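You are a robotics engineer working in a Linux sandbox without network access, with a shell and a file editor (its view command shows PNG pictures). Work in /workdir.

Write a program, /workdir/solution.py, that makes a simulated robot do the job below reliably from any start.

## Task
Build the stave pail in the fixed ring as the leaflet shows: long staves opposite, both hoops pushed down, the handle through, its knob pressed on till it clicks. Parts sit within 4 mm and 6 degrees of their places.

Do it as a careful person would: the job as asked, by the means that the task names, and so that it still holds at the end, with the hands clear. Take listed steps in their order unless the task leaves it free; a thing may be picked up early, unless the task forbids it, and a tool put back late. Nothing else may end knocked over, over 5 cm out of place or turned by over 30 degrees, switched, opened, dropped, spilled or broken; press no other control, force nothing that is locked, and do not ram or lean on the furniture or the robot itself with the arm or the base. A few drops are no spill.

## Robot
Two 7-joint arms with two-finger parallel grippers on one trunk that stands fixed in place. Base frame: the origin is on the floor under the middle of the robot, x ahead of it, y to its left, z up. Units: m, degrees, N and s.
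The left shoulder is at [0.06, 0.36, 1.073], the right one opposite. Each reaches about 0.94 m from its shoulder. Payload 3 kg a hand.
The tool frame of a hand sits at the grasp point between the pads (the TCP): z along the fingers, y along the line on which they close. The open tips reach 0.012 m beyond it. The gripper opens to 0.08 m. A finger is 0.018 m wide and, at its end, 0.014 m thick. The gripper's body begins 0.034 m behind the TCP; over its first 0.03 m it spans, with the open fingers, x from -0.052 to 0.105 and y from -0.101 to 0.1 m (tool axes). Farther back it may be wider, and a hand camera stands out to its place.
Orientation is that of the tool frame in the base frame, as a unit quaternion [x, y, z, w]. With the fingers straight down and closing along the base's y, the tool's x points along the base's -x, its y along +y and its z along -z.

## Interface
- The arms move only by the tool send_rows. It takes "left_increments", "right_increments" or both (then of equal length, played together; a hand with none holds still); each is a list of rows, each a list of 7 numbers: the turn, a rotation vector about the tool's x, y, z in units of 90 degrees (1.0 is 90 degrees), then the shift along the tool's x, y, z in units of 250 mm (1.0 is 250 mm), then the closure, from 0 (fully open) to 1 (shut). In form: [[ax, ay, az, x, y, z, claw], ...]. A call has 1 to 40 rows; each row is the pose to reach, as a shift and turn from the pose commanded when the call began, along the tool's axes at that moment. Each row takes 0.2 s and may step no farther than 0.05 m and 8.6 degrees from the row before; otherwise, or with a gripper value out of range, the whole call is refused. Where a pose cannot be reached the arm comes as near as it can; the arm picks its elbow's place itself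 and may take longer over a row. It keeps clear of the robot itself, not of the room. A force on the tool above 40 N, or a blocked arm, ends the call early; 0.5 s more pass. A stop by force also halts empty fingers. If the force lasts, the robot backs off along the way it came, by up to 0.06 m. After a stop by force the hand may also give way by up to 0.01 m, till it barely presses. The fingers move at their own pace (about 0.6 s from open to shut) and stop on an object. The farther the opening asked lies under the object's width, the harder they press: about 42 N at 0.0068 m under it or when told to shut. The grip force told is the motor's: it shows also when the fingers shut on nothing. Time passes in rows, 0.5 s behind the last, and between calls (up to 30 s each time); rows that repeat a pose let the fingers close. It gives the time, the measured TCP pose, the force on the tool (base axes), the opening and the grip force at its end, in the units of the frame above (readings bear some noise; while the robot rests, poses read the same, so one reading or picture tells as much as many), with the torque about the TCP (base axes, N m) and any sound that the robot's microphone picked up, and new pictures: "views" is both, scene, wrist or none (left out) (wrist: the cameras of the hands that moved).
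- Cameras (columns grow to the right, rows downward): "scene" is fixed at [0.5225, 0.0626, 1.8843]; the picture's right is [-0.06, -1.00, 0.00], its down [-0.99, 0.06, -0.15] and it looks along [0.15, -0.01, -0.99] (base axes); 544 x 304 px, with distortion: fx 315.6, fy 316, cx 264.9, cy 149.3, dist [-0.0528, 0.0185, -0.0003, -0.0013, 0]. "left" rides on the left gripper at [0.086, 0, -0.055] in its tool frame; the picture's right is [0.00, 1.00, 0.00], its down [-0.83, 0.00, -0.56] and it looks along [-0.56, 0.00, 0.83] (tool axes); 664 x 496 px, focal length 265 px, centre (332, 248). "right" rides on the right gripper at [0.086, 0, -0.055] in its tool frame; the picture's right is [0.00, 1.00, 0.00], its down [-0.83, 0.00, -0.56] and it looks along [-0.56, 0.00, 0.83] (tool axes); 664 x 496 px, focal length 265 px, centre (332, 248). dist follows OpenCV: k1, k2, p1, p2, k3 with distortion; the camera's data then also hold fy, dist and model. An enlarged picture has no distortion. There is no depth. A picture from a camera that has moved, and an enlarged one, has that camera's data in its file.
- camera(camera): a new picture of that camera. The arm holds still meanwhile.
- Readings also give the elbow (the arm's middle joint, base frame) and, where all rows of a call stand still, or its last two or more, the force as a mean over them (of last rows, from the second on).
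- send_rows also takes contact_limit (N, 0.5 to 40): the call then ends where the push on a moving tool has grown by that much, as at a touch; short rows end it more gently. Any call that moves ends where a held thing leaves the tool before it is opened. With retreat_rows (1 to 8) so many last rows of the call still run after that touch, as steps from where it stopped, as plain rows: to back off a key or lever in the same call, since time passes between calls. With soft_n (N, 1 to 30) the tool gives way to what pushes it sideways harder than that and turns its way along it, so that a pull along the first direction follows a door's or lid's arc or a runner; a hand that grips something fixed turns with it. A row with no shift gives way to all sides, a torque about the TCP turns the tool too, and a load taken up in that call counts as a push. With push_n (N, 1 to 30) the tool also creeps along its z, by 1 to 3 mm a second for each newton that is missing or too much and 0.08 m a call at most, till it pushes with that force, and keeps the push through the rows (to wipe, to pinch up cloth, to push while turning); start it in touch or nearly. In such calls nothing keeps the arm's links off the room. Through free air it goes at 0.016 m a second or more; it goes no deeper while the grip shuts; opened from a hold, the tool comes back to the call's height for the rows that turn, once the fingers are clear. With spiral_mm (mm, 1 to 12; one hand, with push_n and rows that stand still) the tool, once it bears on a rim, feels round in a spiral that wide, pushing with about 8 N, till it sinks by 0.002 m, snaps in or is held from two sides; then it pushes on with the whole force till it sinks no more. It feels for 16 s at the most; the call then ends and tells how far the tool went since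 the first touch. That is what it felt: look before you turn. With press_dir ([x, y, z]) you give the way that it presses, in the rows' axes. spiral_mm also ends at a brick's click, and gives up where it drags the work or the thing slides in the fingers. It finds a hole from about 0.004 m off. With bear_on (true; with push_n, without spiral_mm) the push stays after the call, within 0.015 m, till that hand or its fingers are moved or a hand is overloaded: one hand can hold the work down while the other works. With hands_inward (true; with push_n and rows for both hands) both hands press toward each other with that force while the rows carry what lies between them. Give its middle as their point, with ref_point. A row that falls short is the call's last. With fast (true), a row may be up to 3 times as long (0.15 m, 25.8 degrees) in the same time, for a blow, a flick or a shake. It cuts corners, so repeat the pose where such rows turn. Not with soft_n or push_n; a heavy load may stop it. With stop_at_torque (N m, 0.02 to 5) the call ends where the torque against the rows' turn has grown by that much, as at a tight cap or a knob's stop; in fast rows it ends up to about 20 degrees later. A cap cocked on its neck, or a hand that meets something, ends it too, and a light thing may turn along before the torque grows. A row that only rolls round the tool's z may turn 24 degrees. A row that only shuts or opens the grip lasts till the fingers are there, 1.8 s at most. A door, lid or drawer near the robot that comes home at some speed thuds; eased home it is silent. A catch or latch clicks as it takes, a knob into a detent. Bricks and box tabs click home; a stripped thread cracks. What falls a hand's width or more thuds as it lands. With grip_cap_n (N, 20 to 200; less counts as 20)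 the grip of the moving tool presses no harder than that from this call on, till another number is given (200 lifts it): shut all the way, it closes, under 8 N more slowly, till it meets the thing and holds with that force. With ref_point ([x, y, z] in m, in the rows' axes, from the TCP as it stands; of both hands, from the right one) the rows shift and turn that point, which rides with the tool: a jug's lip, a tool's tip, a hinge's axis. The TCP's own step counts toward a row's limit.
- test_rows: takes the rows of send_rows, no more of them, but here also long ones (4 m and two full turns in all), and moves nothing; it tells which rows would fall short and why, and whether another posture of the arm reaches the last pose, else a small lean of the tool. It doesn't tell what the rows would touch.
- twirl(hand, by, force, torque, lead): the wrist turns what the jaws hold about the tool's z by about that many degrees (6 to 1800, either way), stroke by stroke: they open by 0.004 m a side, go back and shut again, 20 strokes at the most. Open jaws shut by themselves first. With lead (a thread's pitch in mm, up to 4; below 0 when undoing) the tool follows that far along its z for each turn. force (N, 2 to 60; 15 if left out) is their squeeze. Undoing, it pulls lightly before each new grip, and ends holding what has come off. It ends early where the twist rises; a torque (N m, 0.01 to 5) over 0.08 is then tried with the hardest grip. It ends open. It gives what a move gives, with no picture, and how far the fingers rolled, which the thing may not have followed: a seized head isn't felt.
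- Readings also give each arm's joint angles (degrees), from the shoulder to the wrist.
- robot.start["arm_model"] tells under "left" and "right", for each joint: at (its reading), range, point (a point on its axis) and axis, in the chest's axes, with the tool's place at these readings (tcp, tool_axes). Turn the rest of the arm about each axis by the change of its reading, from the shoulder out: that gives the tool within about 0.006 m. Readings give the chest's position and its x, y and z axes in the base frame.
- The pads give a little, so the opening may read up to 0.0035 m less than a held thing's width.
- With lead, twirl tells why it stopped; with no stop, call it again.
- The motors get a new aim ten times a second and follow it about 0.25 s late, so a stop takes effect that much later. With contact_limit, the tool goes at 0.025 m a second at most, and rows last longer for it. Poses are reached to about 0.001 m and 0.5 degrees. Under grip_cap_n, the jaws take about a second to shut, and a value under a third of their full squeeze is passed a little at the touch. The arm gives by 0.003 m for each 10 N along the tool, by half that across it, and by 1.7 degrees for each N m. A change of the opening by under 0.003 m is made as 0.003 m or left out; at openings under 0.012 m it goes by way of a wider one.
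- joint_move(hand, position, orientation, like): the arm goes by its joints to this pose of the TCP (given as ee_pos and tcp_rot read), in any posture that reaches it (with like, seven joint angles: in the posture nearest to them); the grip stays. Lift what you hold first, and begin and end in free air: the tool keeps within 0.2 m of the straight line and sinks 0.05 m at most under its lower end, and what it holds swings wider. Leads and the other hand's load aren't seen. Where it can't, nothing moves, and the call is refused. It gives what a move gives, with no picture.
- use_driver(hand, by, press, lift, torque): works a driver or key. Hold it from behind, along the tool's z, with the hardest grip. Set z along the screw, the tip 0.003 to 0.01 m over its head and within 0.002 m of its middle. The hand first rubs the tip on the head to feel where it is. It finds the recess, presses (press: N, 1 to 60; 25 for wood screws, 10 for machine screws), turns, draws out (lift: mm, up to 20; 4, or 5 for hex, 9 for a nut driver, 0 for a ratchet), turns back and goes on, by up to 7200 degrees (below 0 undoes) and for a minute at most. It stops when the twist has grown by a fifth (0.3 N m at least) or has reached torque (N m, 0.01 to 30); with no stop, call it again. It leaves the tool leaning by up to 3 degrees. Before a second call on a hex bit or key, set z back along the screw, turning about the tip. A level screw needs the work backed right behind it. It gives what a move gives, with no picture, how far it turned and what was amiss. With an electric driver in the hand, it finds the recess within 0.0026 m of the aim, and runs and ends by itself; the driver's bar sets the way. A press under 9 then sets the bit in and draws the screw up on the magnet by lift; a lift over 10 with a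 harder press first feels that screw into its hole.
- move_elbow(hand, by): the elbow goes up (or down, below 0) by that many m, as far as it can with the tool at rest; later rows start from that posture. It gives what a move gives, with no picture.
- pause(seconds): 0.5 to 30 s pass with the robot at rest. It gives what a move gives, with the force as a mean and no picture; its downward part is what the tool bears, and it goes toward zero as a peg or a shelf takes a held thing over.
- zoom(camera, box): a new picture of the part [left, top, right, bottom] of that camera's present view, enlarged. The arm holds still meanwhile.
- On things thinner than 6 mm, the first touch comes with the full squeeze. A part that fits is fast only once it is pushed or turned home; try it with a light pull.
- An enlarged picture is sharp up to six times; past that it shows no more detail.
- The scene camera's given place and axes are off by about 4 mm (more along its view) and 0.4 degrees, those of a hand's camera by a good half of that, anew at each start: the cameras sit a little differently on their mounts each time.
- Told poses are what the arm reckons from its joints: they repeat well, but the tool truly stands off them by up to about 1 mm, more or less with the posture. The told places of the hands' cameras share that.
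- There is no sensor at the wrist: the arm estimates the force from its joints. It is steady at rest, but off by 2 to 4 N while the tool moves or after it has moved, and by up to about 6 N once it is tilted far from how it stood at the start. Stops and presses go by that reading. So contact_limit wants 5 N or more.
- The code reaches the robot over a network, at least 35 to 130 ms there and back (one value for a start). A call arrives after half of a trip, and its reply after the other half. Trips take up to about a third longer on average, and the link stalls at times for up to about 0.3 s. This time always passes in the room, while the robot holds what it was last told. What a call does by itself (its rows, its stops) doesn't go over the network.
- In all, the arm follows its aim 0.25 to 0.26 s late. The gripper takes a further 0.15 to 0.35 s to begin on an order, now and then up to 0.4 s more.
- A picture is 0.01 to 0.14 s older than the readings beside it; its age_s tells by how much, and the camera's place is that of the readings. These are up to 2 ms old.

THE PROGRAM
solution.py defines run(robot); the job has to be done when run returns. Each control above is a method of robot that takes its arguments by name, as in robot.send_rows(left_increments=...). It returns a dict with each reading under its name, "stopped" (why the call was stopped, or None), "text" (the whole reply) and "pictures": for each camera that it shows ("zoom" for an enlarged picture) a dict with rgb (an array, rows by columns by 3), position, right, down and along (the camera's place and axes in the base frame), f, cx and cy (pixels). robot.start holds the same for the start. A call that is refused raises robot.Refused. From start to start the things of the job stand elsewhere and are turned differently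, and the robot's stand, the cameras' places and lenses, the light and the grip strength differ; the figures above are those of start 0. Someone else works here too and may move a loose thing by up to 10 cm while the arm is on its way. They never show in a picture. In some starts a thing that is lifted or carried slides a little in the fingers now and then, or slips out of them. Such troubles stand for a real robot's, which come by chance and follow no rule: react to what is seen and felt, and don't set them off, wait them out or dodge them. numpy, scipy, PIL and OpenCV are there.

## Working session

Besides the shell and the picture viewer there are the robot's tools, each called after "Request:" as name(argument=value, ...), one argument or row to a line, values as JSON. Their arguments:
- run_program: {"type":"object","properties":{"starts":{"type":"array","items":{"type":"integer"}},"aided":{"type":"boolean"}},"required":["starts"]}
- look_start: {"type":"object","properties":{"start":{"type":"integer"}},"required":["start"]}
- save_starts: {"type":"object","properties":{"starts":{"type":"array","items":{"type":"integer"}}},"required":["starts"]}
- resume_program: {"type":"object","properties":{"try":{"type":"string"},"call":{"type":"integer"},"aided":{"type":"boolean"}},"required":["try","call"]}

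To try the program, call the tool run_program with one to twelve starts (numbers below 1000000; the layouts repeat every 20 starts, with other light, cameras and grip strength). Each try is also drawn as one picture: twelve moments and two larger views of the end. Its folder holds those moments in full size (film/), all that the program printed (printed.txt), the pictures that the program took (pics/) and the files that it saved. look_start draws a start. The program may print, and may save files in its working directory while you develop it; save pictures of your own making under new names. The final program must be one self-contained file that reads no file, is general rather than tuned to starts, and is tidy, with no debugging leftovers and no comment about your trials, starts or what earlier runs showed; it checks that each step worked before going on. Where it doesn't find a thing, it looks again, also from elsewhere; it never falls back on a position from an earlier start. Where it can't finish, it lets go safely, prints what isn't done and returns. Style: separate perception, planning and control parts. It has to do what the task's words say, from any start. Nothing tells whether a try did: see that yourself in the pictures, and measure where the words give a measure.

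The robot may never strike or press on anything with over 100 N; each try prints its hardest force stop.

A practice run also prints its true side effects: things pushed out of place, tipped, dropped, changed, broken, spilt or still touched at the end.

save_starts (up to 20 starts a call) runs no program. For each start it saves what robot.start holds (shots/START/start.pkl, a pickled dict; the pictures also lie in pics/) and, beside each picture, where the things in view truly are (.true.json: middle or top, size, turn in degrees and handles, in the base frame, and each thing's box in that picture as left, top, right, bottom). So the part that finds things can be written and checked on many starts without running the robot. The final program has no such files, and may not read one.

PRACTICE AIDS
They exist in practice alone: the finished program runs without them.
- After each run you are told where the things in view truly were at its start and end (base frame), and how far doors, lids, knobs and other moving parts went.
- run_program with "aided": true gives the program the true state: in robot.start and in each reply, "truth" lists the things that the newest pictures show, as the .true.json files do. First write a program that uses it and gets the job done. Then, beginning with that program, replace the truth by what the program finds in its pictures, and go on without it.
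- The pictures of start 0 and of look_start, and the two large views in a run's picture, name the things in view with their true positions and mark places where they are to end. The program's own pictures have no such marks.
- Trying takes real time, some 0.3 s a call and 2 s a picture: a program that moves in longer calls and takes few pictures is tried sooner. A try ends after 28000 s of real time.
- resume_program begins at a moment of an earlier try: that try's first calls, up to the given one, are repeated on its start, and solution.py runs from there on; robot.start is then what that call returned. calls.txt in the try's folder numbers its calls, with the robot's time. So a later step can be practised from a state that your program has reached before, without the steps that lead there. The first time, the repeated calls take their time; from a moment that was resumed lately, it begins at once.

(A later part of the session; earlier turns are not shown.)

```bash
cd /workdir; cat dev/src/70_workshop.py dev/src/71_stavework.py
```

```text
# ======================================================================================
# The job: what is known of the table, and moves over it
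# ======================================================================================

ATTEMPTS = 6
PARKING = np.array([0.5, 0.45, 1.05])


class Workshop:
    """The two arms, and what has been seen of the table."""

    def __init__(self, robot):
        self.robot = robot
        self.left, self.right = self.arms = Arm(robot, "left"), Arm(robot, "right")
        self.floor = min(PARKING[2], *(arm.tool[2, 3] for arm in self.arms)) - 0.04
        self.tint = self.pail = self.rack = None
        self.base, self.racked, self.seated, self.fitted = [], [], [], []
        self.keep_out = np.zeros((0, 3))

    @property
    def table_height(self):
        return self.pail[2, 3] + RING_FOOT

    def bodies(self, *left_out):
        rack = [self.rack] if self.rack else []
        return all_but(self.base + rack + self.racked + self.seated + self.fitted, *left_out)

    def place_of(self, stave):
        """The place in the ring that the stave stands nearest to."""
        bearing = azimuth(inward(self.pail, stave.middle))
        return self.pail @ pose(axes=turn(Z, bearing - wrapped(bearing - 90, period=STAVE_SPAN)))

    def other(self, arm):
        return self.left if arm is self.right else self.right

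    def obstacles(self, arm):
        """Points on all that the hand has to keep off."""
        other = self.other(arm)
        return np.concatenate([self.keep_out, outward(other.tool, other.cloud()),
                               *(body.cloud for body in self.bodies())])

    def router(self, arm):
        clouds = [self.obstacles(arm)]
        if self.pail is not None:
            behind = grid(np.arange(0, 0.3, 0.008), span(0.9, 0.008), [0])
            clouds.append(self.pail[:3, 3] + 0.2 * X + behind + 2 * behind[:, :1] * Z)
        return Router(arm.kinematics, Relief(self.floor, np.concatenate(clouds)), arm.cloud())

    def travel(self, arm, goal, opening=None):
        """Takes the hand through free air to the goal."""
        if opening is not None and opening < arm.opening:
            arm.grip(opening)
        arm.opening = arm.opening if opening is None else opening
        self.get_clear(arm)
        arm.follow(self.router(arm).route(arm.tool, arm.twist, goal))
        arm.settle(goal)

    def get_clear(self, arm):
        """Draws a hand that stands among things up and back till it is in free air."""
        router = self.router(arm)
        if router.relief.clears(shifted(arm.tool, 0.003 * Z), router.cloud):
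            return
        ways = [Z] if arm.load else [-arm.tool[:3, 2], unit(Z - arm.tool[:3, 2]), Z]
        for distance, way in itertools.product(np.arange(0.01, 0.2, 0.01), ways):
            goal = shifted(arm.tool, distance * way)
            if router.relief.clears(goal, router.cloud) and arm.kinematics.spare(goal) > 0:
                arm.move(goal)
                return

    def hover_over(self, arm, goal, opening, way=None, least=0.035):
        """The nearest pose in free air from which the goal is reached in a straight line."""
        way = -goal[:3, 2] if way is None else way
        router = self.router(arm)
        for distance in np.arange(least, 0.2, 0.005):
            hover = shifted(goal, distance * way)
            if router.relief.clears(shifted(hover, -0.002 * Z), hand_cloud(opening)):
                return hover
        raise Trouble("there is no room for the hand")

    def park(self, arm):
        goal = pose(PARKING * [1, np.sign(arm.kinematics.shoulder[1]), 1], DOWN)
        if apart(arm.tool, goal)[0] > 0.01:
            self.travel(arm, goal)
            arm.relax()

    def view(self, arm, target, direction, distance, twist=None, around=None, level=None):
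        """Looks at the target from as near to the wished viewpoint as the arm gets."""
        self.get_clear(arm)
        if not arm.load:
            arm.opening = FULL_OPENING
        twist = arm.twist if twist is None else twist
        self.travel(arm, self.router(arm).viewpoint(arm.mount, target, direction, distance, twist, level))
        return arm.look(around)

    def views_of(self, arm, target, distance, leans, around=None):
        """Views from above, one after another for as long as they are wanted.

        Each leans so far toward the arm's shoulder and so far to the side. Those that the arm
        has no way to are left out.
        """
        home = unit((arm.kinematics.shoulder - target) * [1, 1, 0])
        for toward, aside in leans:
            with contextlib.suppress(NoWay):
                yield self.view(arm, target, Z + toward * home + aside * np.cross(Z, home), distance, 0, around)

    def wide_views(self, arm, target):
        return self.views_of(arm, target, 0.42, ((0.1, 0), (0.7, 0), (0.4, 0.4), (0.4, -0.4)))

    # ---------------------------------------------------------------- getting to know the table

    def survey(self):
        self.find_pail()
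        self.floor = self.table_height + RACK_HEIGHT + 0.01
        self.keep_out = outward(self.rack.pose, grid(span(0.135, 0.01), span(0.135, 0.01), [0.21]))
        for arm in self.arms:
            self.calibrate(arm)
        self.find_staves()
        self.floor, self.keep_out = self.table_height + RACK_HEIGHT, np.zeros((0, 3))

    def find_pail(self):
        self.park(self.right)
        middle = np.r_[WORK_AREA.mean(axis=0), TABLE_HEIGHTS.mean()]
        for view in self.wide_views(self.left, middle):
            self.tint = measure_table_tint(view)
            pail = find_pail(view, self.tint)
            if pail is not None:
                self.set_pail(pail)
                rack = find_rack(view, self.tint, pail)
                if rack:
                    self.rack = rack
                    return
        raise Trouble("the ring and the rack were not found")

    def set_pail(self, pail):
        self.pail = pail
        self.base = [Body(RING, pail), Body(BOTTOM, pail)]

    def calibrate(self, arm):
        """Measures the errors of the arm and its camera, by looking at the bottom from all round."""
        self.park(self.other(arm))
        target = outward(self.pail, BOTTOM_THICKNESS * Z)
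        home = unit((arm.kinematics.shoulder - target) * [1, 1, 0])
        way = np.sign(arm.kinematics.twist_range.mean())
        side = way * np.cross(Z, home)
        views = [self.view(arm, target, Z + lean, distance, way * twist, self.base[0].cloud)
                 for lean, distance, twist in (
                     (home, 0.4, 0), (0.3 * home - 0.4 * side, 0.25, -85), (0.1 * home, 0.19, 0),
                     (0.8 * home, 0.2, 0), (0.3 * home + 0.4 * side, 0.25, 85), (0.2 * home, 0.33, 170))]
        pail, correction = calibrate(views, self.pail)
        if arm is self.left:
            self.set_pail(upright_pail(pail))
        arm.calibrate(self.pail[:3, 3] - pail[:3, 3], correction)

    def find_staves(self):
        arm, views = self.right, []
        target = self.rack.middle + 0.11 * Z
        frame_points = np.concatenate([self.keep_out, self.rack.cloud])
        for lean, twist in ((0 * X, 150), (0.3 * Y, 60), (0 * X, -20), (-0.5 * X, 0), (-0.4 * Y, 70)):
            views.append(self.view(arm, target, Z + lean, 0.28, twist, frame_points))
            rack = find_rack(views[-1], self.tint, self.pail) if len(views) >= 3 else None
            if rack:
                try:
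                    self.rack, self.racked = rack, find_racked_staves(views, rack)
                    return
                except Trouble as trouble:
                    print(f"{trouble}; looking again")
        raise Trouble("the staves were not found")

    def locate(self, arm, shape):
        """Finds a loose part on the table, and makes sure of it from nearby. Returns the last view too."""
        variants = resting_poses(shape, self.table_height)
        target = self.pail[:3, 3] + 0.2 * unit(arm.kinematics.shoulder * Y) - 0.1 * X
        for wide in self.wide_views(arm, target):
            for rough in footprints(wide, self.tint, variants, 3, self.bodies()):
                around = rough.cloud + 0.2 * (rough.cloud - rough.middle) + 0.04 * unit(rough.cloud - rough.middle)
                views = list(self.views_of(arm, rough.middle, 0.16 + shape.radius, ((0.7, 0), (0.1, 0)), around))
                body = views and refind_resting(views, variants, rough.middle, 0.01, self.bodies())
                if body:
                    return body, views[-1]
        raise Trouble("it is nowhere to be seen")

    # ---------------------------------------------------------------- holding things

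    def fetch(self, arm, shape, grips_on, goals, opening, widths):
        """Picks a loose part off the table, again and again if it has been moved or slips away."""
        for _ in range(ATTEMPTS):
            body, view = self.locate(arm, shape)
            grip = plan_transfer(arm.kinematics, body, grips_on(body), goals, opening,
                                 self.obstacles(arm), clutter(view, self.tint))
            try:
                self.travel(arm, self.hover_over(arm, body.pose @ grip, opening, Z, 0.05), opening)
                body = refind_resting([arm.look(body.cloud)], [body], body.middle, 0.006, self.bodies())
                if not body:
                    raise Trouble("it is no longer where it lay")
                self.close_in(arm, body.pose @ grip, Z)
                self.take(arm, body, widths)
                return
            except Trouble as trouble:
                print(f"Picking up a part: {trouble}")
                self.put_back(arm, opening)
        raise Trouble("it could not be picked up")

    def choose_goal(self, arm, goals, opening):
        """The row of poses, among the goals for the load, that the arm manages best."""
        goal = plan_goal(arm.kinematics, arm.tool, inverse(arm.load.pose), goals, opening, self.obstacles(arm))
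        if goal.pose is None:
            raise Trouble("as it is held, its place is out of reach")
        return goal.pose

    @staticmethod
    def close_in(arm, goal, way):
        """Brings the open fingers round a thing, coming from that way."""
        if arm.feel(chained(arm.tool, [shifted(goal, 0.025 * way), goal], 0.005), 9):
            raise Trouble("the fingers met something")

    def take(self, arm, body, widths):
        """Shuts the fingers on the body, lifts it and sees how it lies in the hand."""
        arm.grip(0.0)
        if not widths[0] < arm.width < widths[1]:
            raise Trouble("the fingers did not close on it")
        arm.load, arm.source = Body(body.shape, inverse(arm.tool) @ body.pose), arm.tool
        arm.move(shifted(arm.tool, 0.06 * Z), 0.012)
        if arm.width < widths[0]:
            arm.load = None
            raise Slipped("it slipped out of the fingers")
        self.check_load(arm)

    def check_load(self, arm):
        """Sees how the load lies in the hand by now, if it shows."""
        view = arm.look(arm.held().cloud)
        arm.load = refind_held([view], arm.tool, arm.load, self.bodies()) or arm.load

    def put_back(self, arm, opening):
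        """Sets a load down where it was taken, and opens the fingers."""
        if arm.load:
            self.travel(arm, shifted(arm.source, 0.06 * Z))
            arm.feel(line(arm.tool, shifted(arm.source, 0.001 * Z), 0.005))
        arm.grip(opening)
        arm.load = None

    def leave(self):
        """Sets down what the hands still hold, and takes them clear of the work."""
        for arm in self.arms[::-1]:
            try:
                if arm.load:
                    self.put_back(arm, min(arm.width + 0.018, FULL_OPENING))
                self.park(arm)
            except (Trouble, self.robot.Refused) as trouble:
                print(f"The {arm.name} hand could not be taken clear: {trouble}")


# ======================================================================================
# The job: the staves
# ======================================================================================

class StaveWork:
    """Brings the staves from the rack into the ring."""

    # The leaflet's order: the long ones, the far four, the near four.
    LONG_PLACES = (-90, 90)
    SHORT_PLACES = (-54, -18, 18, 54, 234, 126, 198, 162)

    def __init__(self, shop):
        self.shop = shop
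        self.handover = None

    @staticmethod
    def distance(arm, body):
        return np.linalg.norm(body.middle - arm.kinematics.shoulder)

    def racked(self, shape):
        return [stave for stave in self.shop.racked if stave.shape is shape]

    def run(self):
        self.handover = min(self.racked(SHORT_STAVE), key=lambda stave: self.distance(self.shop.left, stave)).pose
        for places, choose in ((self.LONG_PLACES, self.choose_long), (self.SHORT_PLACES, self.choose_short)):
            for degrees in places:
                arm = self.seat(self.shop.pail @ pose(axes=turn(Z, degrees)), choose)
                self.inspect(arm, 0.0035)

    def choose_long(self, place, seated):
        shop = self.shop
        stave = min(self.racked(LONG_STAVE), key=lambda body: body.middle[1])
        racked = Surroundings(all_but(shop.racked, stave), stave.pose)
        plans = {arm: plan_long_seating(arm.kinematics, stave.pose, place, racked, seated) for arm in shop.arms}
        arm = min(plans, key=lambda arm: plans[arm].cost)
        return arm, stave, plans[arm]

    def choose_short(self, place, seated):
        """The right arm takes staves as they stand; the left reaches only the handover place."""
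        shop = self.shop
        stave = min(self.racked(SHORT_STAVE), key=lambda body: self.distance(shop.right, body))
        plan = plan_short_seating(shop.right.kinematics, stave.pose, place, seated)
        if plan.cost < 3:
            return shop.right, stave, plan
        other_plan = plan_short_seating(shop.left.kinematics, self.handover, place, seated)
        if other_plan.cost > plan.cost:
            return shop.right, stave, plan
        return shop.left, self.hand_over(), other_plan

    def hand_over(self):
        """The stave at the handover place, after bringing one there if need be."""
        shop = self.shop
        for stave in self.racked(SHORT_STAVE):
            if np.linalg.norm(stave.middle - outward(self.handover, SHORT_STAVE.middle)) < 0.02:
                return stave
        stave = max(self.racked(SHORT_STAVE), key=lambda body: self.distance(shop.right, body))
        self.fetch(shop.right, stave, face_grip(1, depth=0.016))
        return self.put_in_rack(shop.right, self.handover)

    def seat(self, place, choose):
        """Stands a stave at its place, taking it afresh if that fails. Returns the arm that did it."""
        shop = self.shop
        seated = Surroundings(shop.seated, place)
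        for _ in range(ATTEMPTS):
            arm, stave, plan = choose(place, seated)
            self.fetch(arm, stave, plan.grip)
            try:
                self.lower(arm, lambda: plan_descent(shop.router(arm), arm.load, place, plan, seated))
            except Slipped:
                raise
            except Trouble as trouble:
                print(f"Seating a stave: {trouble}")
                self.put_in_rack(arm, stave.pose)
                continue
            self.let_go(arm, place, seated)
            stave.pose = place
            shop.seated.append(stave)
            return arm
        raise Trouble("a stave could not be seated")

    # ---------------------------------------------------------------- out of the rack

    def fetch(self, arm, stave, grip):
        """Takes a stave out of the rack, again and again if it slips back."""
        self.shop.park(self.shop.other(arm))
        for _ in range(ATTEMPTS):
            try:
                self.pick(arm, stave, grip)
                return
            except Trouble as trouble:
                print(f"Taking a stave: {trouble}")
                self.shop.put_back(arm, self.opening_for(stave.shape))
                self.shop.racked = [*all_but(self.shop.racked, stave), stave]
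                self.look_for(arm, stave)
        raise Trouble("a stave could not be taken from the rack")

    @staticmethod
    def opening_for(shape):
        return EDGE_OPENING if shape is LONG_STAVE else FACE_OPENING

    def look_for(self, arm, stave):
        """Finds the stave again, anywhere along its row of the rack."""
        shop, views = self.shop, []
        around = np.concatenate([stave.cloud + reach * stave.pose[:3, 1] for reach in (-0.11, 0.11)])
        for view in shop.views_of(arm, stave.middle, 0.27, ((0.1, 0), (0.3, 0.4), (0.3, -0.4)), around):
            views.append(view)
            for reach in (0.015, 0.11):
                seen = refind_racked(views, stave.shape, stave.pose, shop.bodies(stave), reach)
                if seen and all(other.distance(seen.middle[None])[0] > 0.01 for other in all_but(shop.racked, stave)):
                    stave.pose = slid_to(stave, seen)
                    return
        raise Trouble("the stave is no longer in the rack")

    def pick(self, arm, stave, grip):
        shop, opening = self.shop, self.opening_for(stave.shape)
        shop.travel(arm, shop.hover_over(arm, stave.pose @ grip, opening), opening)
        seen = refind_racked([arm.look(stave.cloud)], stave.shape, stave.pose, shop.bodies(stave), 0.012)
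        if not seen:
            raise Trouble("it is not where it stood")
        stave.pose = slid_to(stave, seen)
        upright = stave.pose @ grip
        shop.close_in(arm, pose((seen.pose @ grip)[:3, 3], upright[:3, :3]), -upright[:3, 2])
        if abs(stance(seen, stave.pose)[0]) > 1.5:
            arm.move(upright, 0.004)
        shop.racked.remove(stave)
        shop.take(arm, stave, (0.038, 0.05) if stave.shape is LONG_STAVE else (0.007, 0.0125))

    def put_in_rack(self, arm, place):
        stave = Body(arm.load.shape, place)
        self.lower(arm, lambda: [leaning(place, 0, 0, (0.0005, 0, rise)) for rise in (0.06, 0.04, 0.002)])
        arm.grip(self.opening_for(stave.shape))
        arm.load = None
        self.shop.racked.append(stave)
        self.shop.get_clear(arm)
        return stave

    # ---------------------------------------------------------------- into a groove

    def lower(self, arm, plan_way):
        """Brings the held stave down a way of poses, and feels its tongue into the groove.

        The way is planned once more over the place, as the stave may have slid in the fingers.
        """
        def tools(poses, out=0.0):
            return [arm.holding(shifted(stave, out * way[-1][:3, 0])) for stave in poses]

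        self.shop.travel(arm, arm.holding(plan_way()[0]))
        self.shop.check_load(arm)
        way = plan_way()
        low = max(k for k, stave in enumerate(way) if stave[2, 3] > way[-1][2, 3] + 0.028)
        arm.follow(chained(arm.tool, tools(way[:low + 1]), 0.015))
        for out in (0, 0.0015, -0.0015, 0.003, -0.003):
            self.shop.check_load(arm)
            steps = tools(way[low:], out)
            arm.settle(steps[0])
            arm.feel(chained(arm.tool, steps[1:], 0.004))
            if arm.tool[2, 3] < steps[-1][2, 3] + 0.0025:
                return
            print(f"The stave stands {1000 * (arm.tool[2, 3] - steps[-1][2, 3]):.0f} mm high; trying again")
            arm.move(steps[0], 0.008)
        arm.follow(chained(arm.tool, tools(way[low::-1]), 0.015))
        raise Trouble("its tongue does not find the groove")

    def let_go(self, arm, place, seated):
        stave = arm.held()
        if stave.shape is LONG_STAVE:
            self.let_go_guarded(arm, place)
        elif stance(stave, place)[0] > -3:
            arm.grip(LET_GO_OPENING)
        else:
            _, upright = plan_nudge(arm.kinematics, stave, place, arm.tool[:3, :3], seated)
            arm.grip(LET_GO_OPENING)
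            arm.follow(line(arm.tool, upright, 0.003, 2) + [upright], NUDGE_OPENING)
        arm.load = None
        arm.move(backed(arm.tool, 0.025), 0.008)

    def let_go_guarded(self, arm, place):
        """A long stave barely stands by itself; the other hand's fingertips keep it from tipping inward."""
        shop, guard = self.shop, self.shop.other(arm)
        obstacles = [outward(arm.tool, hand_cloud(LOOSE_EDGE_OPENING)), *(body.cloud for body in shop.bodies())]
        touch = plan_guard(guard.kinematics, place, np.concatenate(obstacles))
        aloof = shifted(touch, -GUARD_RETREAT * place[:3, 0])
        hover = shop.hover_over(guard, aloof, 0.0)
        shop.travel(guard, hover, 0.0)
        guard.move(aloof, 0.01)
        guard.settle(aloof)
        guard.move(shifted(touch, -0.002 * place[:3, 0]), 0.003)
        for opening in (arm.width - 0.003, arm.width + 0.0005, LOOSE_EDGE_OPENING):
            arm.grip(opening)
        guard.move(shifted(touch, 0.001 * place[:3, 0]), 0.001)
        guard.move(aloof, 0.0004)
        guard.move(hover, 0.01)
        arm.grip(EDGE_OPENING)

    # ---------------------------------------------------------------- standing straight

    def inspect(self, arm, limit):
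        """Sets upright the seated staves whose lean takes their middle farther than the limit from its place."""
        shop = self.shop
        for _ in range(ATTEMPTS):
            self.measure(arm, limit)
            errors = {stave: abs(math.radians(stance(stave, shop.place_of(stave))[0])) * stave.shape.middle[2]
                      for stave in shop.seated}
            stave = max(errors, key=errors.get)
            if errors[stave] < limit:
                return
            print("A stave leans; setting it upright")
            arm = self.straighten(stave)
        raise Trouble("a stave does not stay upright")

    def measure(self, arm, limit):
        """Sees how the seated staves stand; from several sides, if one seems farther off than the limit."""
        shop, views, seen = self.shop, [], [None]
        shop.park(shop.other(arm))
        places = [shop.place_of(stave) for stave in shop.seated]
        around = np.concatenate([body.cloud for body in shop.base + shop.seated])
        for view in shop.views_of(arm, outward(shop.pail, 0.09 * Z), 0.27, ((0.3, 0), (0.5, 0.5), (0.5, -0.5)), around):
            views.append(view)
            seen = [refind_seated(views, stave, place, shop.bodies(stave)) for stave, place in zip(shop.seated, places)]
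            if all(body and np.linalg.norm(inward(place, body.middle) - body.shape.middle) < limit
                   for body, place in zip(seen, places)):
                break
        if not all(body and stance(body, place)[2][2] < 0.009 for body, place in zip(seen, places)):
            raise Trouble("a stave does not stand in the groove")
        for stave, body in zip(shop.seated, seen):
            stave.pose = body.pose

    def straighten(self, stave):
        shop, place = self.shop, self.shop.place_of(stave)
        seated = Surroundings(all_but(shop.seated + shop.fitted, stave), place)
        plans = [(*plan_nudge(arm.kinematics, stave, place, (place @ face_grip(side, slant))[:3, :3], seated), arm)
                 for arm, side, slant in itertools.product(shop.arms, (-1, 1), (-15, 15))]
        _, upright, arm = min(plans, key=lambda plan: plan[0])
        height = 2 * stave.shape.middle[2] - 0.007
        way = outward(stave.pose, [mid_wall(height), 0, height]) - outward(upright, FINGERTIP * Z)
        astride = shifted(upright, dot(way, place[:3, 0]) * place[:3, 0])
        shop.park(shop.other(arm))
        shop.travel(arm, shop.hover_over(arm, astride, NUDGE_OPENING), NUDGE_OPENING)
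        shop.close_in(arm, astride, -astride[:3, 2])
        arm.follow(line(arm.tool, upright, 0.003) + [upright])
        arm.move(backed(arm.tool, 0.025), 0.008)
        return arm
```

```bash
cd /workdir; cat dev/src/72_hoopwork.py dev/src/73_handlework.py dev/src/80_run.py; cat dev/dbg.py dev/m1.py dev/b.sh dev/r.sh
```

```text
# ======================================================================================
# The job: the hoops
# ======================================================================================

class HoopWork:
    """Lays a hoop over the staves and pushes it down to its ledge."""

    WIDTHS = (0.001, 0.005)

    def __init__(self, shop, shape):
        self.shop, self.shape = shop, shape
        self.hoop = None

    def run(self):
        shop = self.shop
        shop.park(shop.right)
        self.lay_on(shop.left)
        self.hoop = Body(self.shape, hoop_seat(self.shape, shop.pail))
        shop.fitted.append(self.hoop)
        self.measure(shop.left)
        for _ in range(3):
            self.push(shop.left, range(100, 181, 5))
            self.push(shop.right, range(260, 179, -5))
            self.measure(shop.right)
            distance, tilt = self.error()
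            if distance < 0.0025 and tilt < 2:
                return
            print(f"The hoop is still {1000 * distance:.0f} mm off its ledge")
        raise Trouble("the hoop does not go down")

    def error(self):
        seat = hoop_seat(self.shape, self.shop.pail)
        return np.linalg.norm(self.hoop.pose[:3, 3] - seat[:3, 3]), angle(self.hoop.pose[:3, 2], Z)

    def lay_on(self, arm):
        shop = self.shop
        goals = hoop_goals(self.shape, centre_of_tops(shop.seated, shop.pail))
        for _ in range(ATTEMPTS):
            shop.fetch(arm, self.shape, hoop_grips, goals, HOOP_OPENING, self.WIDTHS)
            try:
                self.lower(arm, goals)
                return
            except Trouble as trouble:
                print(f"Laying a hoop on: {trouble}")
                shop.put_back(arm, HOOP_OPENING)
        raise Trouble("the hoop could not be laid on")

    def lower(self, arm, goals):
        """The inner finger cannot follow below the short staves' tops, so the hoop is let go there."""
        shop = self.shop
        above, low = shop.choose_goal(arm, goals, LET_GO_OPENING)
        shop.travel(arm, arm.holding(above))
        shop.check_load(arm)
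        arm.settle(arm.holding(above))
        arm.move(arm.holding(shifted(low, 0.02 * Z)), 0.008)
        shop.check_load(arm)
        end = arm.holding(low)
        end[2, 3] += shop.pail[2, 3] + SHORT_HEIGHT + 0.002 - finger_corners(end, LET_GO_OPENING)[:, 2].min()
        arm.settle(shifted(end, 0.018 * Z))
        if arm.feel(line(arm.tool, end, 0.003)):
            raise Trouble("it catches on the staves")
        arm.grip(LET_GO_OPENING)
        arm.load = None

    def measure(self, arm):
        shop, views = self.shop, []
        around = np.concatenate([body.cloud for body in shop.seated + shop.base])
        for view in shop.views_of(arm, outward(shop.pail, 0.07 * Z), 0.27, ((1.2, 0), (1, 0.8), (1, -0.8)), around):
            views.append(view)
            seen = refind_hoop(views, self.shape, shop.pail, shop.bodies(self.hoop))
            if seen:
                self.hoop.pose = seen.pose
                return
        raise Trouble("the hoop cannot be seen on the pail")

    def push(self, arm, bearings):
        """Presses on the hoop's rim with the shut fingertips."""
        shop = self.shop
        shop.park(shop.other(arm))
        touch = plan_hoop_push(arm.kinematics, self.shape, shop.pail, bearings, shop.obstacles(arm))
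        rim = self.hoop.cloud[:, 2].max() - (shop.pail[2, 3] + self.shape.ledge + self.shape.height)
        start = shifted(touch, (max(rim, 0) + 0.006) * Z)
        hover = shop.hover_over(arm, start, 0.0)
        shop.travel(arm, hover, 0.0)
        arm.move(start, 0.01)
        arm.settle(start)
        arm.feel(line(arm.tool, shifted(touch, -0.003 * Z), 0.0015), 12)
        arm.move(start, 0.005)
        arm.move(hover, 0.01)


# ======================================================================================
# The job: the handle and its knob
# ======================================================================================

class HandleWork:
    """The left hand puts the handle through, and holds it while the right presses the knob on."""

    WIDTHS = (0.017, 0.025)
    PLAY, PRESS_STEP = 0.0017, 0.0015

    def __init__(self, shop):
        self.shop = shop
        self.uprights = self.crowns = self.entry = self.exit = self.axis = None

    def measure_holes(self):
        shop, views = self.shop, []
        self.uprights = sorted((stave for stave in shop.seated if stave.shape is LONG_STAVE),
                               key=lambda stave: -stave.middle[1])
        self.crowns = np.concatenate([stave.cloud[stave.shape.cloud[:, 2] > SHORT_HEIGHT]
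                                      for stave in self.uprights])
        for arm, leans in ((shop.right, ((1.0, -0.8), (1.5, 1.2))), (shop.left, ((1.0, 0.8), (0.1, 0)))):
            shop.park(shop.other(arm))
            views += shop.views_of(arm, self.crowns.mean(axis=0), 0.22, leans, self.crowns)
        for stave in self.uprights:
            others = shop.bodies(stave)
            stave.pose = fit(views, stave, [0.001, 0.002, 0.0005, 1, 1, 1.5], others, FOOT).pose
            if support(views, stave, others) < LEAST_SUPPORT:
                raise Trouble("the long staves cannot be made out")
        self.entry, self.exit = (outward(stave.pose, [outer_radius(HOLE_HEIGHT), 0, HOLE_HEIGHT])
                                 for stave in self.uprights)
        self.axis = unit(self.entry - self.exit)

    # ---------------------------------------------------------------- the handle

    def put_through(self):
        shop, arm = self.shop, self.shop.left
        for _ in range(ATTEMPTS):
            self.measure_holes()
            goals = rolled_goals(self.entry - (ROD_LENGTH - self.PLAY) * self.axis, self.axis, ROD_LENGTH + 0.012)
            shop.fetch(arm, HANDLE, lambda body: round_grips(body, shop.table_height), goals,
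                       ROUND_OPENING, self.WIDTHS)
            try:
                self.thread(arm, goals)
                return
            except Trouble as trouble:
                print(f"Putting the handle through: {trouble}")
                self.draw_out(arm)
                shop.park(shop.right)
                shop.put_back(arm, ROUND_OPENING)
        raise Trouble("the handle could not be put through")

    def thread(self, arm, goals):
        """Goes in by stages, aiming anew before each hole and seeing that the pail has not been pushed."""
        shop = self.shop
        before, home = shop.choose_goal(arm, goals, ROUND_OPENING)
        shop.travel(arm, arm.holding(shifted(before, 0.02 * self.axis)))
        shop.keep_out = outward(arm.holding(home), arm.cloud())
        self.watch()
        shop.keep_out = np.zeros((0, 3))
        across = np.linalg.norm(self.entry - self.exit)
        offset = self.sight(arm)
        for depth in (-0.008, 0.012, across / 2, across - 0.02, across - 0.004, ROD_LENGTH - self.PLAY):
            wanted = pose(self.entry - depth * self.axis, home[:3, :3])
            for _ in range(3):
                tool = shifted(arm.holding(wanted), offset)
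                if arm.feel(line(arm.tool, tool, 0.004, 1)):
                    raise Trouble("the handle meets something")
                arm.settle(tool)
                offset = self.sight(arm)
                if apart(shifted(arm.held().pose, -offset), wanted)[0] < 0.0008:
                    break

    def watch(self):
        """The right hand's camera looks at the handle's way from the side."""
        return self.shop.view(self.shop.right, self.entry, 0.35 * Z - X, 0.25, 0, self.crowns, self.axis)

    def sight(self, arm):
        """Sees where the held handle is as against the long staves, with both hands' cameras.

        Returns by how much the arm's told place is off here.
        """
        shop = self.shop
        around = np.concatenate([self.crowns, arm.held().cloud])
        views = [arm.look(around), shop.other(arm).look(around)]
        others = [*shop.bodies(), arm.held()]
        offsets = [register(view, self.uprights, others) for view in views]
        if any(np.linalg.norm(offset) > 0.003 for offset in offsets):
            raise Trouble("the pail has been pushed")
        load = refind_held(views, shifted(arm.tool, -offsets[0]), arm.load, shop.bodies())
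        if not load:
            raise Trouble("the handle cannot be made out")
        arm.load = load
        return offsets[0]

    def draw_out(self, arm):
        self.shop.keep_out = np.zeros((0, 3))
        depth = dot(self.entry - arm.held().pose[:3, 3], self.axis) if arm.load else -1
        if depth > -0.015:
            arm.move(shifted(arm.tool, (depth + 0.02) * self.axis), 0.006)

    # ---------------------------------------------------------------- the knob

    def fit_knob(self):
        shop = self.shop
        try:
            self.bring_knob(shop.right)
            self.release(shop.right)
        finally:
            self.release(shop.left)

    def release(self, arm):
        self.shop.fitted.append(arm.held())
        arm.grip(ROUND_OPENING)
        arm.load = None
        arm.move(backed(arm.tool, 0.04), 0.008)

    def bring_knob(self, arm):
        shop = self.shop
        handle = shop.left.held()
        goals = rolled_goals(outward(handle.pose, KNOB_DEPTH * Z), -handle.pose[:3, 2], KNOB_DEPTH + 0.03)
        for _ in range(ATTEMPTS):
            shop.fetch(arm, KNOB, lambda body: round_grips(body, shop.table_height), goals,
                       ROUND_OPENING, self.WIDTHS)
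            try:
                self.put_knob_on(arm, goals)
                return
            except Trouble as trouble:
                print(f"Putting the knob on: {trouble}")
                shop.put_back(arm, ROUND_OPENING)
        raise Trouble("the knob could not be put on")

    def put_knob_on(self, arm, goals):
        shop = self.shop
        far, home = shop.choose_goal(arm, goals, ROUND_OPENING)
        shop.travel(arm, arm.holding(far))
        way = -home[:3, 2]
        side = np.cross(way, Z)
        for aside in 0.002 * np.array([0 * Z, Z, -Z, side, -side]):
            tool = arm.holding(shifted(home, -(KNOB_DEPTH + 0.01) * way))
            for gap in (0.01, 0.004):
                arm.move(tool, 0.008)
                arm.settle(tool)
                tool = arm.holding(shifted(self.aim_knob(arm, home), aside - (KNOB_DEPTH + gap) * way))
            arm.settle(tool)
            if self.press(arm, way, 0.004) or self.is_fast(arm, tool):
                return
            print("The knob has not clicked; trying again")
        arm.move(arm.holding(far), 0.008)
        raise Trouble("the knob does not click")

    def aim_knob(self, arm, home):
        """The knob's pose when it is home, in the places that its own arm tells."""
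        shop = self.shop
        handle, upright = shop.left.held(), self.uprights[1]
        view = arm.look(np.concatenate([arm.held().cloud, handle.pose[:3, 3] + 0.03 * grid(*[(-1, 1)] * 3)]))
        arm.load = refind_held([view], arm.tool, arm.load, [*shop.bodies(), handle]) or arm.load
        offset = register(view, [upright], [*shop.bodies(), handle, arm.held()])
        handle = fit([view], handle, [0.0007, 0.0007, 0.002, 0, 0, 0], [*shop.bodies(), arm.held()])
        return pose(outward(handle.pose, KNOB_DEPTH * Z) + offset, home[:3, :3])

    def press(self, arm, way, gap):
        """Presses the knob on while the other hand holds the handle against it. Tells whether it clicked.

        The arms give under the load. How far they have given is the measure of the force, and
        both are steered back against it so that the pail bears nothing.
        """
        shop, holder = self.shop, self.shop.other(arm)
        starts = {hand: hand.tool[:3, 3] for hand in shop.arms}
        sent = {hand: np.zeros(3) for hand in shop.arms}
        gone, given = dict(sent), 0.0
        while True:
            steps = {arm: self.PRESS_STEP * way - 0.7 * (gone[arm] - dot(gone[arm], way) * way),
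                     holder: -0.7 * gone[holder] - (given > 0.001) * 0.6 * self.PRESS_STEP * way}
            reply = shift_together(shop.robot, steps)
            sent = {hand: sent[hand] + steps[hand] for hand in steps}
            gone = {hand: hand.tool[:3, 3] - starts[hand] for hand in steps}
            closed, given = dot(gone[arm] - gone[holder], way), dot(sent[arm] - gone[arm], way)
            clicked = "snap" in reply["text"] or "click" in reply["text"]
            if (clicked or reply["stopped"] or closed > gap + KNOB_DEPTH + 0.006
                    or given > (0.003 if closed < gap + 0.003 else 0.019)):
                break
        if not reply["stopped"]:
            shift_together(shop.robot, {arm: closed * way - sent[arm], holder: -sent[holder]})
        return clicked

    @staticmethod
    def is_fast(arm, off):
        """Tries to draw the knob off with a light pull, and tells whether it holds."""
        home = arm.tool
        held = arm.feel(line(home, off, 0.002), 8)
        if held:
            arm.move(home, 0.002)
        return held

    def check(self):
        """Sees that the handle lies through both holes, with its knob all the way on."""
        shop = self.shop
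        knob, handle = shop.fitted[-2:]
        shop.park(shop.left)
        self.watch()
        view = shop.right.look(np.concatenate([self.crowns, handle.cloud, knob.cloud]))
        register(view, self.uprights, shop.bodies())
        for body in (handle, knob):
            body.pose = fit([view], body, [0.001, 0.001, 0.004, 0.5, 0.5, 0], shop.bodies(body), reach=0.005).pose
            if support([view], body, shop.bodies(body)) < LEAST_SUPPORT:
                raise Trouble("the handle and its knob are not where they were let go")
        if abs(inward(handle.pose, knob.pose[:3, 3])[2] - KNOB_DEPTH) > 0.003:
            raise Trouble("the knob is not all the way on")


# ======================================================================================
# The job from start to end
# ======================================================================================

def steps_of(shop):
    """The steps in the leaflet's order, each with its name."""
    staves, handle = StaveWork(shop), HandleWork(shop)
    return [("finding the parts", shop.survey),
            ("standing the staves in the ring", staves.run),
            ("fitting the broad hoop", HoopWork(shop, BROAD_HOOP).run),
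            ("fitting the narrow hoop", HoopWork(shop, NARROW_HOOP).run),
            ("setting the staves straight", lambda: staves.inspect(shop.right, 0.0025)),
            ("putting the handle through", handle.put_through),
            ("pressing the knob on", handle.fit_knob),
            ("checking the staves", lambda: staves.inspect(shop.left, 0.0025)),
            ("checking the handle", handle.check)]


def run(robot):
    shop = Workshop(robot)
    steps = steps_of(shop)
    try:
        while steps:
            steps[0][1]()
            steps.pop(0)
    except (Trouble, robot.Refused) as trouble:
        print(f"Stopping: {trouble}. Not done: {', '.join(name for name, _ in steps)}.")
    else:
        print("The pail is built.")
    shop.leave()


import pickle,sys,time as _time
np.set_printoptions(precision=1,suppress=True,linewidth=200)
LOG=[]; CALLS=[0]; QUIET=open('dbg.txt','w'); G=globals()
def say(*a): _print('[%d]'%CALLS[0],*a,file=QUIET,flush=True)
_print=print
def print(*a): _print(*a); say('PRINT',*a)
class Spy:
    def __init__(s,r): s._r=r; s.start=r.start; s.Refused=r.Refused; s.truth=r.start.get('truth'); s.pic=None; s.last=None
    def __getattr__(s,n):
        f=getattr(s._r,n)
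        def g(**kw):
            CALLS[0]+=1; r=f(**kw)
            if r.get('pictures'): s.truth=r.get('truth'); s.pic=list(r['pictures'].values())[0]
            if 'time' in r: s.last=r
            for l in r['text'].split('\n'):
                if 'heard' in l or 'out of reach' in l: say('   ',l[:150])
            if r.get('stopped'): say('    STOP',r['stopped'][:70],r['left_wrist_force'],r['right_wrist_force'])
            if 'left_increments' in kw and 'right_increments' in kw: say('   both',*(np.array(r[k])*f for k,f in(('left_ee_pos',1e3),('right_ee_pos',1e3),('left_wrist_force',1),('right_wrist_force',1))))
            return r
        return g
def nm(shape): return next((k for k,v in G.items() if v is shape),None)
def near(truth,body):
    key={'SHO':'short','LON':'long','BRO':'broad','NAR':'narrow','HAN':'pail handle','KNO':'knob'}[nm(body.shape)[:3]]
    truth=[t for t in truth or [] if key in t['name']]
    if not truth: return ''
    t=min(truth,key=lambda t:np.linalg.norm(np.array(t['centre'])-body.middle))
    return 'vs truth %s tilt %s/%.1f'%((body.middle-t['centre']+OFF)*1e3,t['tilt'],angle(body.pose[:3,2],Z))
OFF=np.zeros(3)
def pack(x):
    if isinstance(x,list): return [pack(y) for y in x]
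    if isinstance(x,Body): return (nm(x.shape),x.pose)
    return nm(x) if isinstance(x,Shape) else x
def spy(robot):
    R=Spy(robot); look=Arm.look
    def look2(s,around=None):
        v=look(s,around); pic=dict(R.pic); pic['rgb']=cv2.imencode('.jpg',np.ascontiguousarray(pic['rgb'],np.uint8),[1,97])[1]
        v.rec=dict(pic=pic,cam=v.pose,tool=s.tool,width=s.width,truth=R.truth,call=CALLS[0],arm=s.name); return v
    Arm.look=look2
    def wrap(name,show):
        f=G[name]
        def g(views,*a):
            a0=[pack(x) for x in a]; r=f(views,*a); t=[x for v in views for x in v.rec.get('truth') or []]
            for v in views: v.rec['cam']=v.pose
            LOG.append(dict(fn=name,views=[v.rec for v in views],args=a0,out=r and r.pose))
            out='NONE' if r is None else show(r,views,t,*a)
            if out: say(name[7:],out)
            return r
        G[name]=g
    def st(r,views,t,shape,place,others,*a):
        l,s,f=stance(r,place); return 'lean %.1f sway %.1f foot %s sup %.2f %s'%(l,s,f*1e3,support(views,r,others),near(t,r))
    def se(r,views,t,stave,place,others):
        l,s,f=stance(r,place); sup=support(views,r,others)
        if abs(l)>1.5 or abs(s)>1.5 or np.abs(f).max()>.002 or sup<.6: return '%.0f '%azimuth(place[:3,0])+st(r,views,t,0,place,others)
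    def hd(r,views,t,tool,load,others):
        b=Body(r.shape,tool@r.pose); d=r.pose@inverse(load.pose)
        return '%s shift %s turn %s sup %.2f %s'%(nm(r.shape)[:3],d[:3,3]*1e3,np.degrees(Rotation.from_matrix(d[:3,:3]).as_rotvec()),support(views,b,others),near(t,b))
    def ot(r,views,t,*a): return '%s %s sup %.2f %s'%(nm(r.shape),r.middle*1e3,support(views,r,a[-1]),near(t,r))
    wrap('refind_racked',st); wrap('refind_seated',se); wrap('refind_held',hd); wrap('refind_resting',ot); wrap('refind_hoop',ot)
    frs=G['find_racked_staves']
    def frs2(views,rack):
        e=dict(fn='frs',views=[v.rec for v in views],args=[rack.pose],out=None); LOG.append(e); r=frs(views,rack); e['out']=pack(r)
        say('rack',rack.middle*1e3,' '.join('%.0f,%.0f:%.2f'%(*b.middle[:2]*1e3,support(views,b,[rack,*all_but(r,b)])) for b in r)); return r
    G['find_racked_staves']=frs2
    fp=G['footprints']
    def fp2(view,tint,variants,count=3,known=()):
        r=fp(view,tint,variants,count,known); LOG.append(dict(fn='fp',views=[view.rec],args=[tint,nm(variants[0].shape),pack(list(known))],out=pack(r)))
        say('footprints',nm(variants[0].shape),[tuple(int(x) for x in b.middle*1e3) for b in r]); return r
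    G['footprints']=fp2
    reg=G['register']
    def reg2(v,l,o): r=reg(v,l,o); say('reg',v.rec['arm'][0],r*1e3,*['%.2f'%support([v],b,o) for b in l]); return r
    G['register']=reg2
    return R
def dump(): pickle.dump(LOG,open('log.pkl','wb'))
def save(shop,tag):
    S=dict(call=CALLS[0],arms=[(a.bias,a.correction,a.mount,a.kinematics.__dict__,pack(a.load),a.source,a.opening,a.focal,a.centre,a.picture_size) for a in shop.arms],
      tint=shop.tint,pail=shop.pail,rack=shop.rack.pose,floor=shop.floor,last={k:v for k,v in shop.robot.last.items() if k!='pictures'},**{k:pack(getattr(shop,k)) for k in ('racked','seated','fitted')})
    pickle.dump(S,open('state_%s.pkl'%tag,'wb')); say('STATE',tag)
def restore(R,path):
    S=pickle.load(open(path,'rb')); B=lambda x: x and Body(G[x[0]],x[1]); shop=Workshop.__new__(Workshop); shop.robot=R; arms=[]; CALLS[0]=S['call']; R.last=S['last']
    for name,t in zip(('left','right'),S['arms']):
        a=Arm.__new__(Arm); a.robot,a.name=R,name; a.kinematics=Kinematics.__new__(Kinematics)
        a.bias,a.correction,a.mount,a.kinematics.__dict__,l,a.source,a.opening,a.focal,a.centre,a.picture_size=t; a.load=B(l); a.read(S['last']); arms.append(a)
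    shop.left,shop.right=shop.arms=tuple(arms); shop.tint,shop.floor,shop.rack=S['tint'],S['floor'],Body(RACK,S['rack']); shop.set_pail(S['pail']); shop.keep_out=np.zeros((0,3))
    for k in ('racked','seated','fitted'): setattr(shop,k,[B(x) for x in S[k]])
    OFF[:]=np.array([.81,.1,.755])-shop.pail[:3,3]
    return shop
def report(R,tag,C=np.array([.81,.1])):
    out=[]
    for t in R.truth or []:
        c=np.array(t['centre']); d=c[:2]-C
        if np.linalg.norm(d)<.13 and t['name']!='pail bottom':
            if 'stave' in t['name']: out.append('%s%.0f r%.0f z%.0f t%d'%(t['name'][0],np.degrees(np.arctan2(d[1],d[0])),np.linalg.norm(d)*1e3,t['foot_top_z'][0]*1e3-755,t['tilt']))
            else: out.append('%s %s t%d'%(t['name'],t['centre'],t['tilt']))
    say(tag,' | '.join(out))
def job(robot,first=0,path=None,last=9,leave=True):
    R=spy(robot); t=_time.time(); shop=restore(R,path) if path else Workshop(R)
    seat,insp=StaveWork.seat,StaveWork.inspect
    def seat2(s,place,choose): say('=== seat',round(azimuth(place[:3,0]))); return seat(s,place,choose)
    def insp2(s,arm,lim): insp(s,arm,lim); report(R,'   ->')
    StaveWork.seat,StaveWork.inspect=seat2,insp2
    steps=steps_of(shop)
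    try:
        for k in range(first,min(last+1,len(steps))):
            say('######## step',k,steps[k][0])
            if k==6 and first==6: steps[k][1].__self__.__dict__.update(restore_handle(shop))
            steps[k][1]()
            if k==0: OFF[:]=np.array([.81,.1,.755])-shop.pail[:3,3]; say('survey',shop.pail[:3,3]*1e3,shop.right.bias*1e3)
            report(R,'   =>'); save(shop,str(k))
    except (Trouble,robot.Refused) as e:
        import traceback; print('GAVE UP',k,e); say(traceback.format_exc()); save(shop,'fail')
    finally: dump(); _print('real',round(_time.time()-t))
    if leave: shop.leave()
def restore_handle(shop):
    u=sorted((b for b in shop.seated if b.shape is LONG_STAVE),key=lambda b:-b.middle[1]); a,b=(outward(x.pose,[outer_radius(HOLE_HEIGHT),0,HOLE_HEIGHT]) for x in u)
    return dict(uprights=u,crowns=np.concatenate([x.cloud[x.shape.cloud[:,2]>SHORT_HEIGHT] for x in u]),entry=a,exit=b,axis=unit(a-b))
def rejoin(robot,path):
    R=spy(robot); shop=restore(R,path)
    for a in shop.arms: a.read(robot.start)
    return R,shop
def shot(v,name): cv2.imwrite(name,cv2.imdecode(v.rec['pic']['rgb'],1)[...,::-1])
def run(robot): job(robot)
#!/bin/bash
cd /workdir; cat dev/src/[0-8]*.py dev/dbg.py "$@" > solution.py; python3 -c "import solution" && python3 -m pyflakes solution.py 2>/dev/null | head
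#!/bin/bash
# r.sh run state first [last]
cd /workdir; p=/workdir/runs/$1/state_$2.pkl
echo "def run(robot): job(robot,$3,'$p',${4:-9})" > dev/m2.py; dev/b.sh dev/m2.py
python3 -c "import pickle;print('call',pickle.load(open('$p','rb'))['call'])"
```

```bash
cd /workdir; cat dev/ed.py dev/off.py dev/lib.py dev/t3.py; nproc; ls runs | tail -30
```

```text
def sub(p,*pairs):
    p='/workdir/dev/src/'+p; s=open(p).read()
    for a,b in pairs:
        if isinstance(a,tuple): i=s.index(a[0]); a=s[i:s.index(a[1],i)] if a[1] else s[i:]
        assert a in s,(p,a); s=s.replace(a,b)
    open(p,'w').write(s)
exec(open('/workdir/dev/lib.py').read())
import os
os.makedirs('/tmp/off',exist_ok=True); os.chdir('/tmp/off'); exec(open('/workdir/dev/dbg.py').read()); os.chdir('/workdir'); print=_print
np.set_printoptions(precision=3)
class NoRobot:
    Refused=KeyError
def offshop(run,tag): return restore(NoRobot(),f'/workdir/runs/{run}/state_{tag}.pkl')
def logof(run): return pickle.load(open(f'/workdir/runs/{run}/log.pkl','rb'))
def B(x): return Body(G[x[0]],x[1])
import glob,pickle,sys,time,json
exec(''.join(open(f).read() for f in sorted(glob.glob('/workdir/dev/src/[0-9]*.py'))))
from PIL import Image
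np.set_printoptions(precision=2,suppress=True,linewidth=200)
def data(n): return pickle.load(open(sorted(glob.glob(f'/workdir/runs/*_start{n}/data.pkl'))[-1],'rb'))
def mkview(d,corr=np.eye(4)):
    if d['pic']['rgb'].ndim<3: d['pic']['rgb']=cv2.imdecode(d['pic']['rgb'],1)
    corr=d['cam'] if 'cam' in d else camera_pose(d['pic'])@corr
    v=View(d['pic'],corr,Body(finger_shape(d['width']),d['tool']) if 'tool' in d else None); v.rgb=d['pic']['rgb']; return v
def draw(v,bodies,others=(),k=1):
    im=cv2.cvtColor(v.lab,cv2.COLOR_Lab2RGB); im=cv2.resize((im*255).astype(np.uint8),None,fx=k,fy=k,interpolation=cv2.INTER_CUBIC)
    for b in bodies:
        i=v.edges_of(b,[o for o in [*bodies,*others] if o is not b])
        if len(i):
            for p in (v.normals_of(b,i)[0]+.5)*k-.5: cv2.circle(im,(int(p[0]*16),int(p[1]*16)),10,(255,0,255),-1,cv2.LINE_AA,4)
    return im
def sheet(ims,cols=2,w=None):
    if w: ims=[cv2.resize(i,(w,int(i.shape[0]*w/i.shape[1])),interpolation=cv2.INTER_AREA) for i in ims]
    H=max(i.shape[0] for i in ims); W=max(i.shape[1] for i in ims); out=np.zeros((H*((len(ims)+cols-1)//cols),W*cols,3),np.uint8)
    for k,i in enumerate(ims): out[k//cols*H:k//cols*H+i.shape[0],k%cols*W:k%cols*W+i.shape[1]]=i
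    Image.fromarray(out).save('/workdir/pics/m.png')
PAIL=pose([.81,.1,.755])
def rackb(x,y): return Body(LONG_STAVE if x>.8 else SHORT_STAVE,pose([x+(0.0706 if x>.8 else 0.0728),y,0.748],turn(Z,180)))
def calibrated(D):
    out={}
    for arm in('left','right'):
        P,C=calibrate([mkview(d) for d in D['views'] if d['tag']=='cal' and d['arm']==arm],PAIL); out[arm]=(PAIL[:3,3]-P[:3,3],C)
    def mk(d):
        b,C=out[d['arm']]; v=mkview(d,C); v.pose[:3,3]+=b; return v
    return mk
exec(open('/workdir/dev/lib.py').read())
G=globals(); B=lambda x:Body(G[x[0]],x[1])
for run in sys.argv[1:]:
  L=pickle.load(open(f'runs/{run}/log.pkl','rb')); sups=[]; t=time.time()
  for e in L:
    if e['fn']=='refind_seated':
        vs=[mkview(d) for d in e['views']]; st=B(e['args'][0]); oth=[B(x) for x in e['args'][2]]; pl=e['args'][1]
        r=refind_seated(vs,st,pl,oth)
        if r is None: print(run,e['views'][-1]['call'],'NONE'); continue
        l,s,f=stance(r,pl); sup=support(vs,r,oth); sups.append(sup)
        if abs(l)>1.5 or abs(s)>1.5 or np.abs(f).max()>.002 or sup<.6: print(run,e['views'][-1]['call'],len(vs),'%.0f lean %.1f sway %.1f foot %s sup %.2f'%(azimuth(pl[:3,0]),l,s,f*1e3,sup))
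  print(run,len(sups),np.percentile(sups,[0,10,50]),time.time()-t)
2
041_start1
042_start1
043_start1
044_start1
045_start1
046_start1
047_start10
047_start12
047_start2
047_start3
047_start5
047_start7
048_start3
048_start5
049_start3
050_start5
051_start20
051_start22
051_start29
051_start31
051_start32
051_start36
052_start22
053_start22
054_start22
055_start32
056_start32
057_start32
058_start32
059_start32
```

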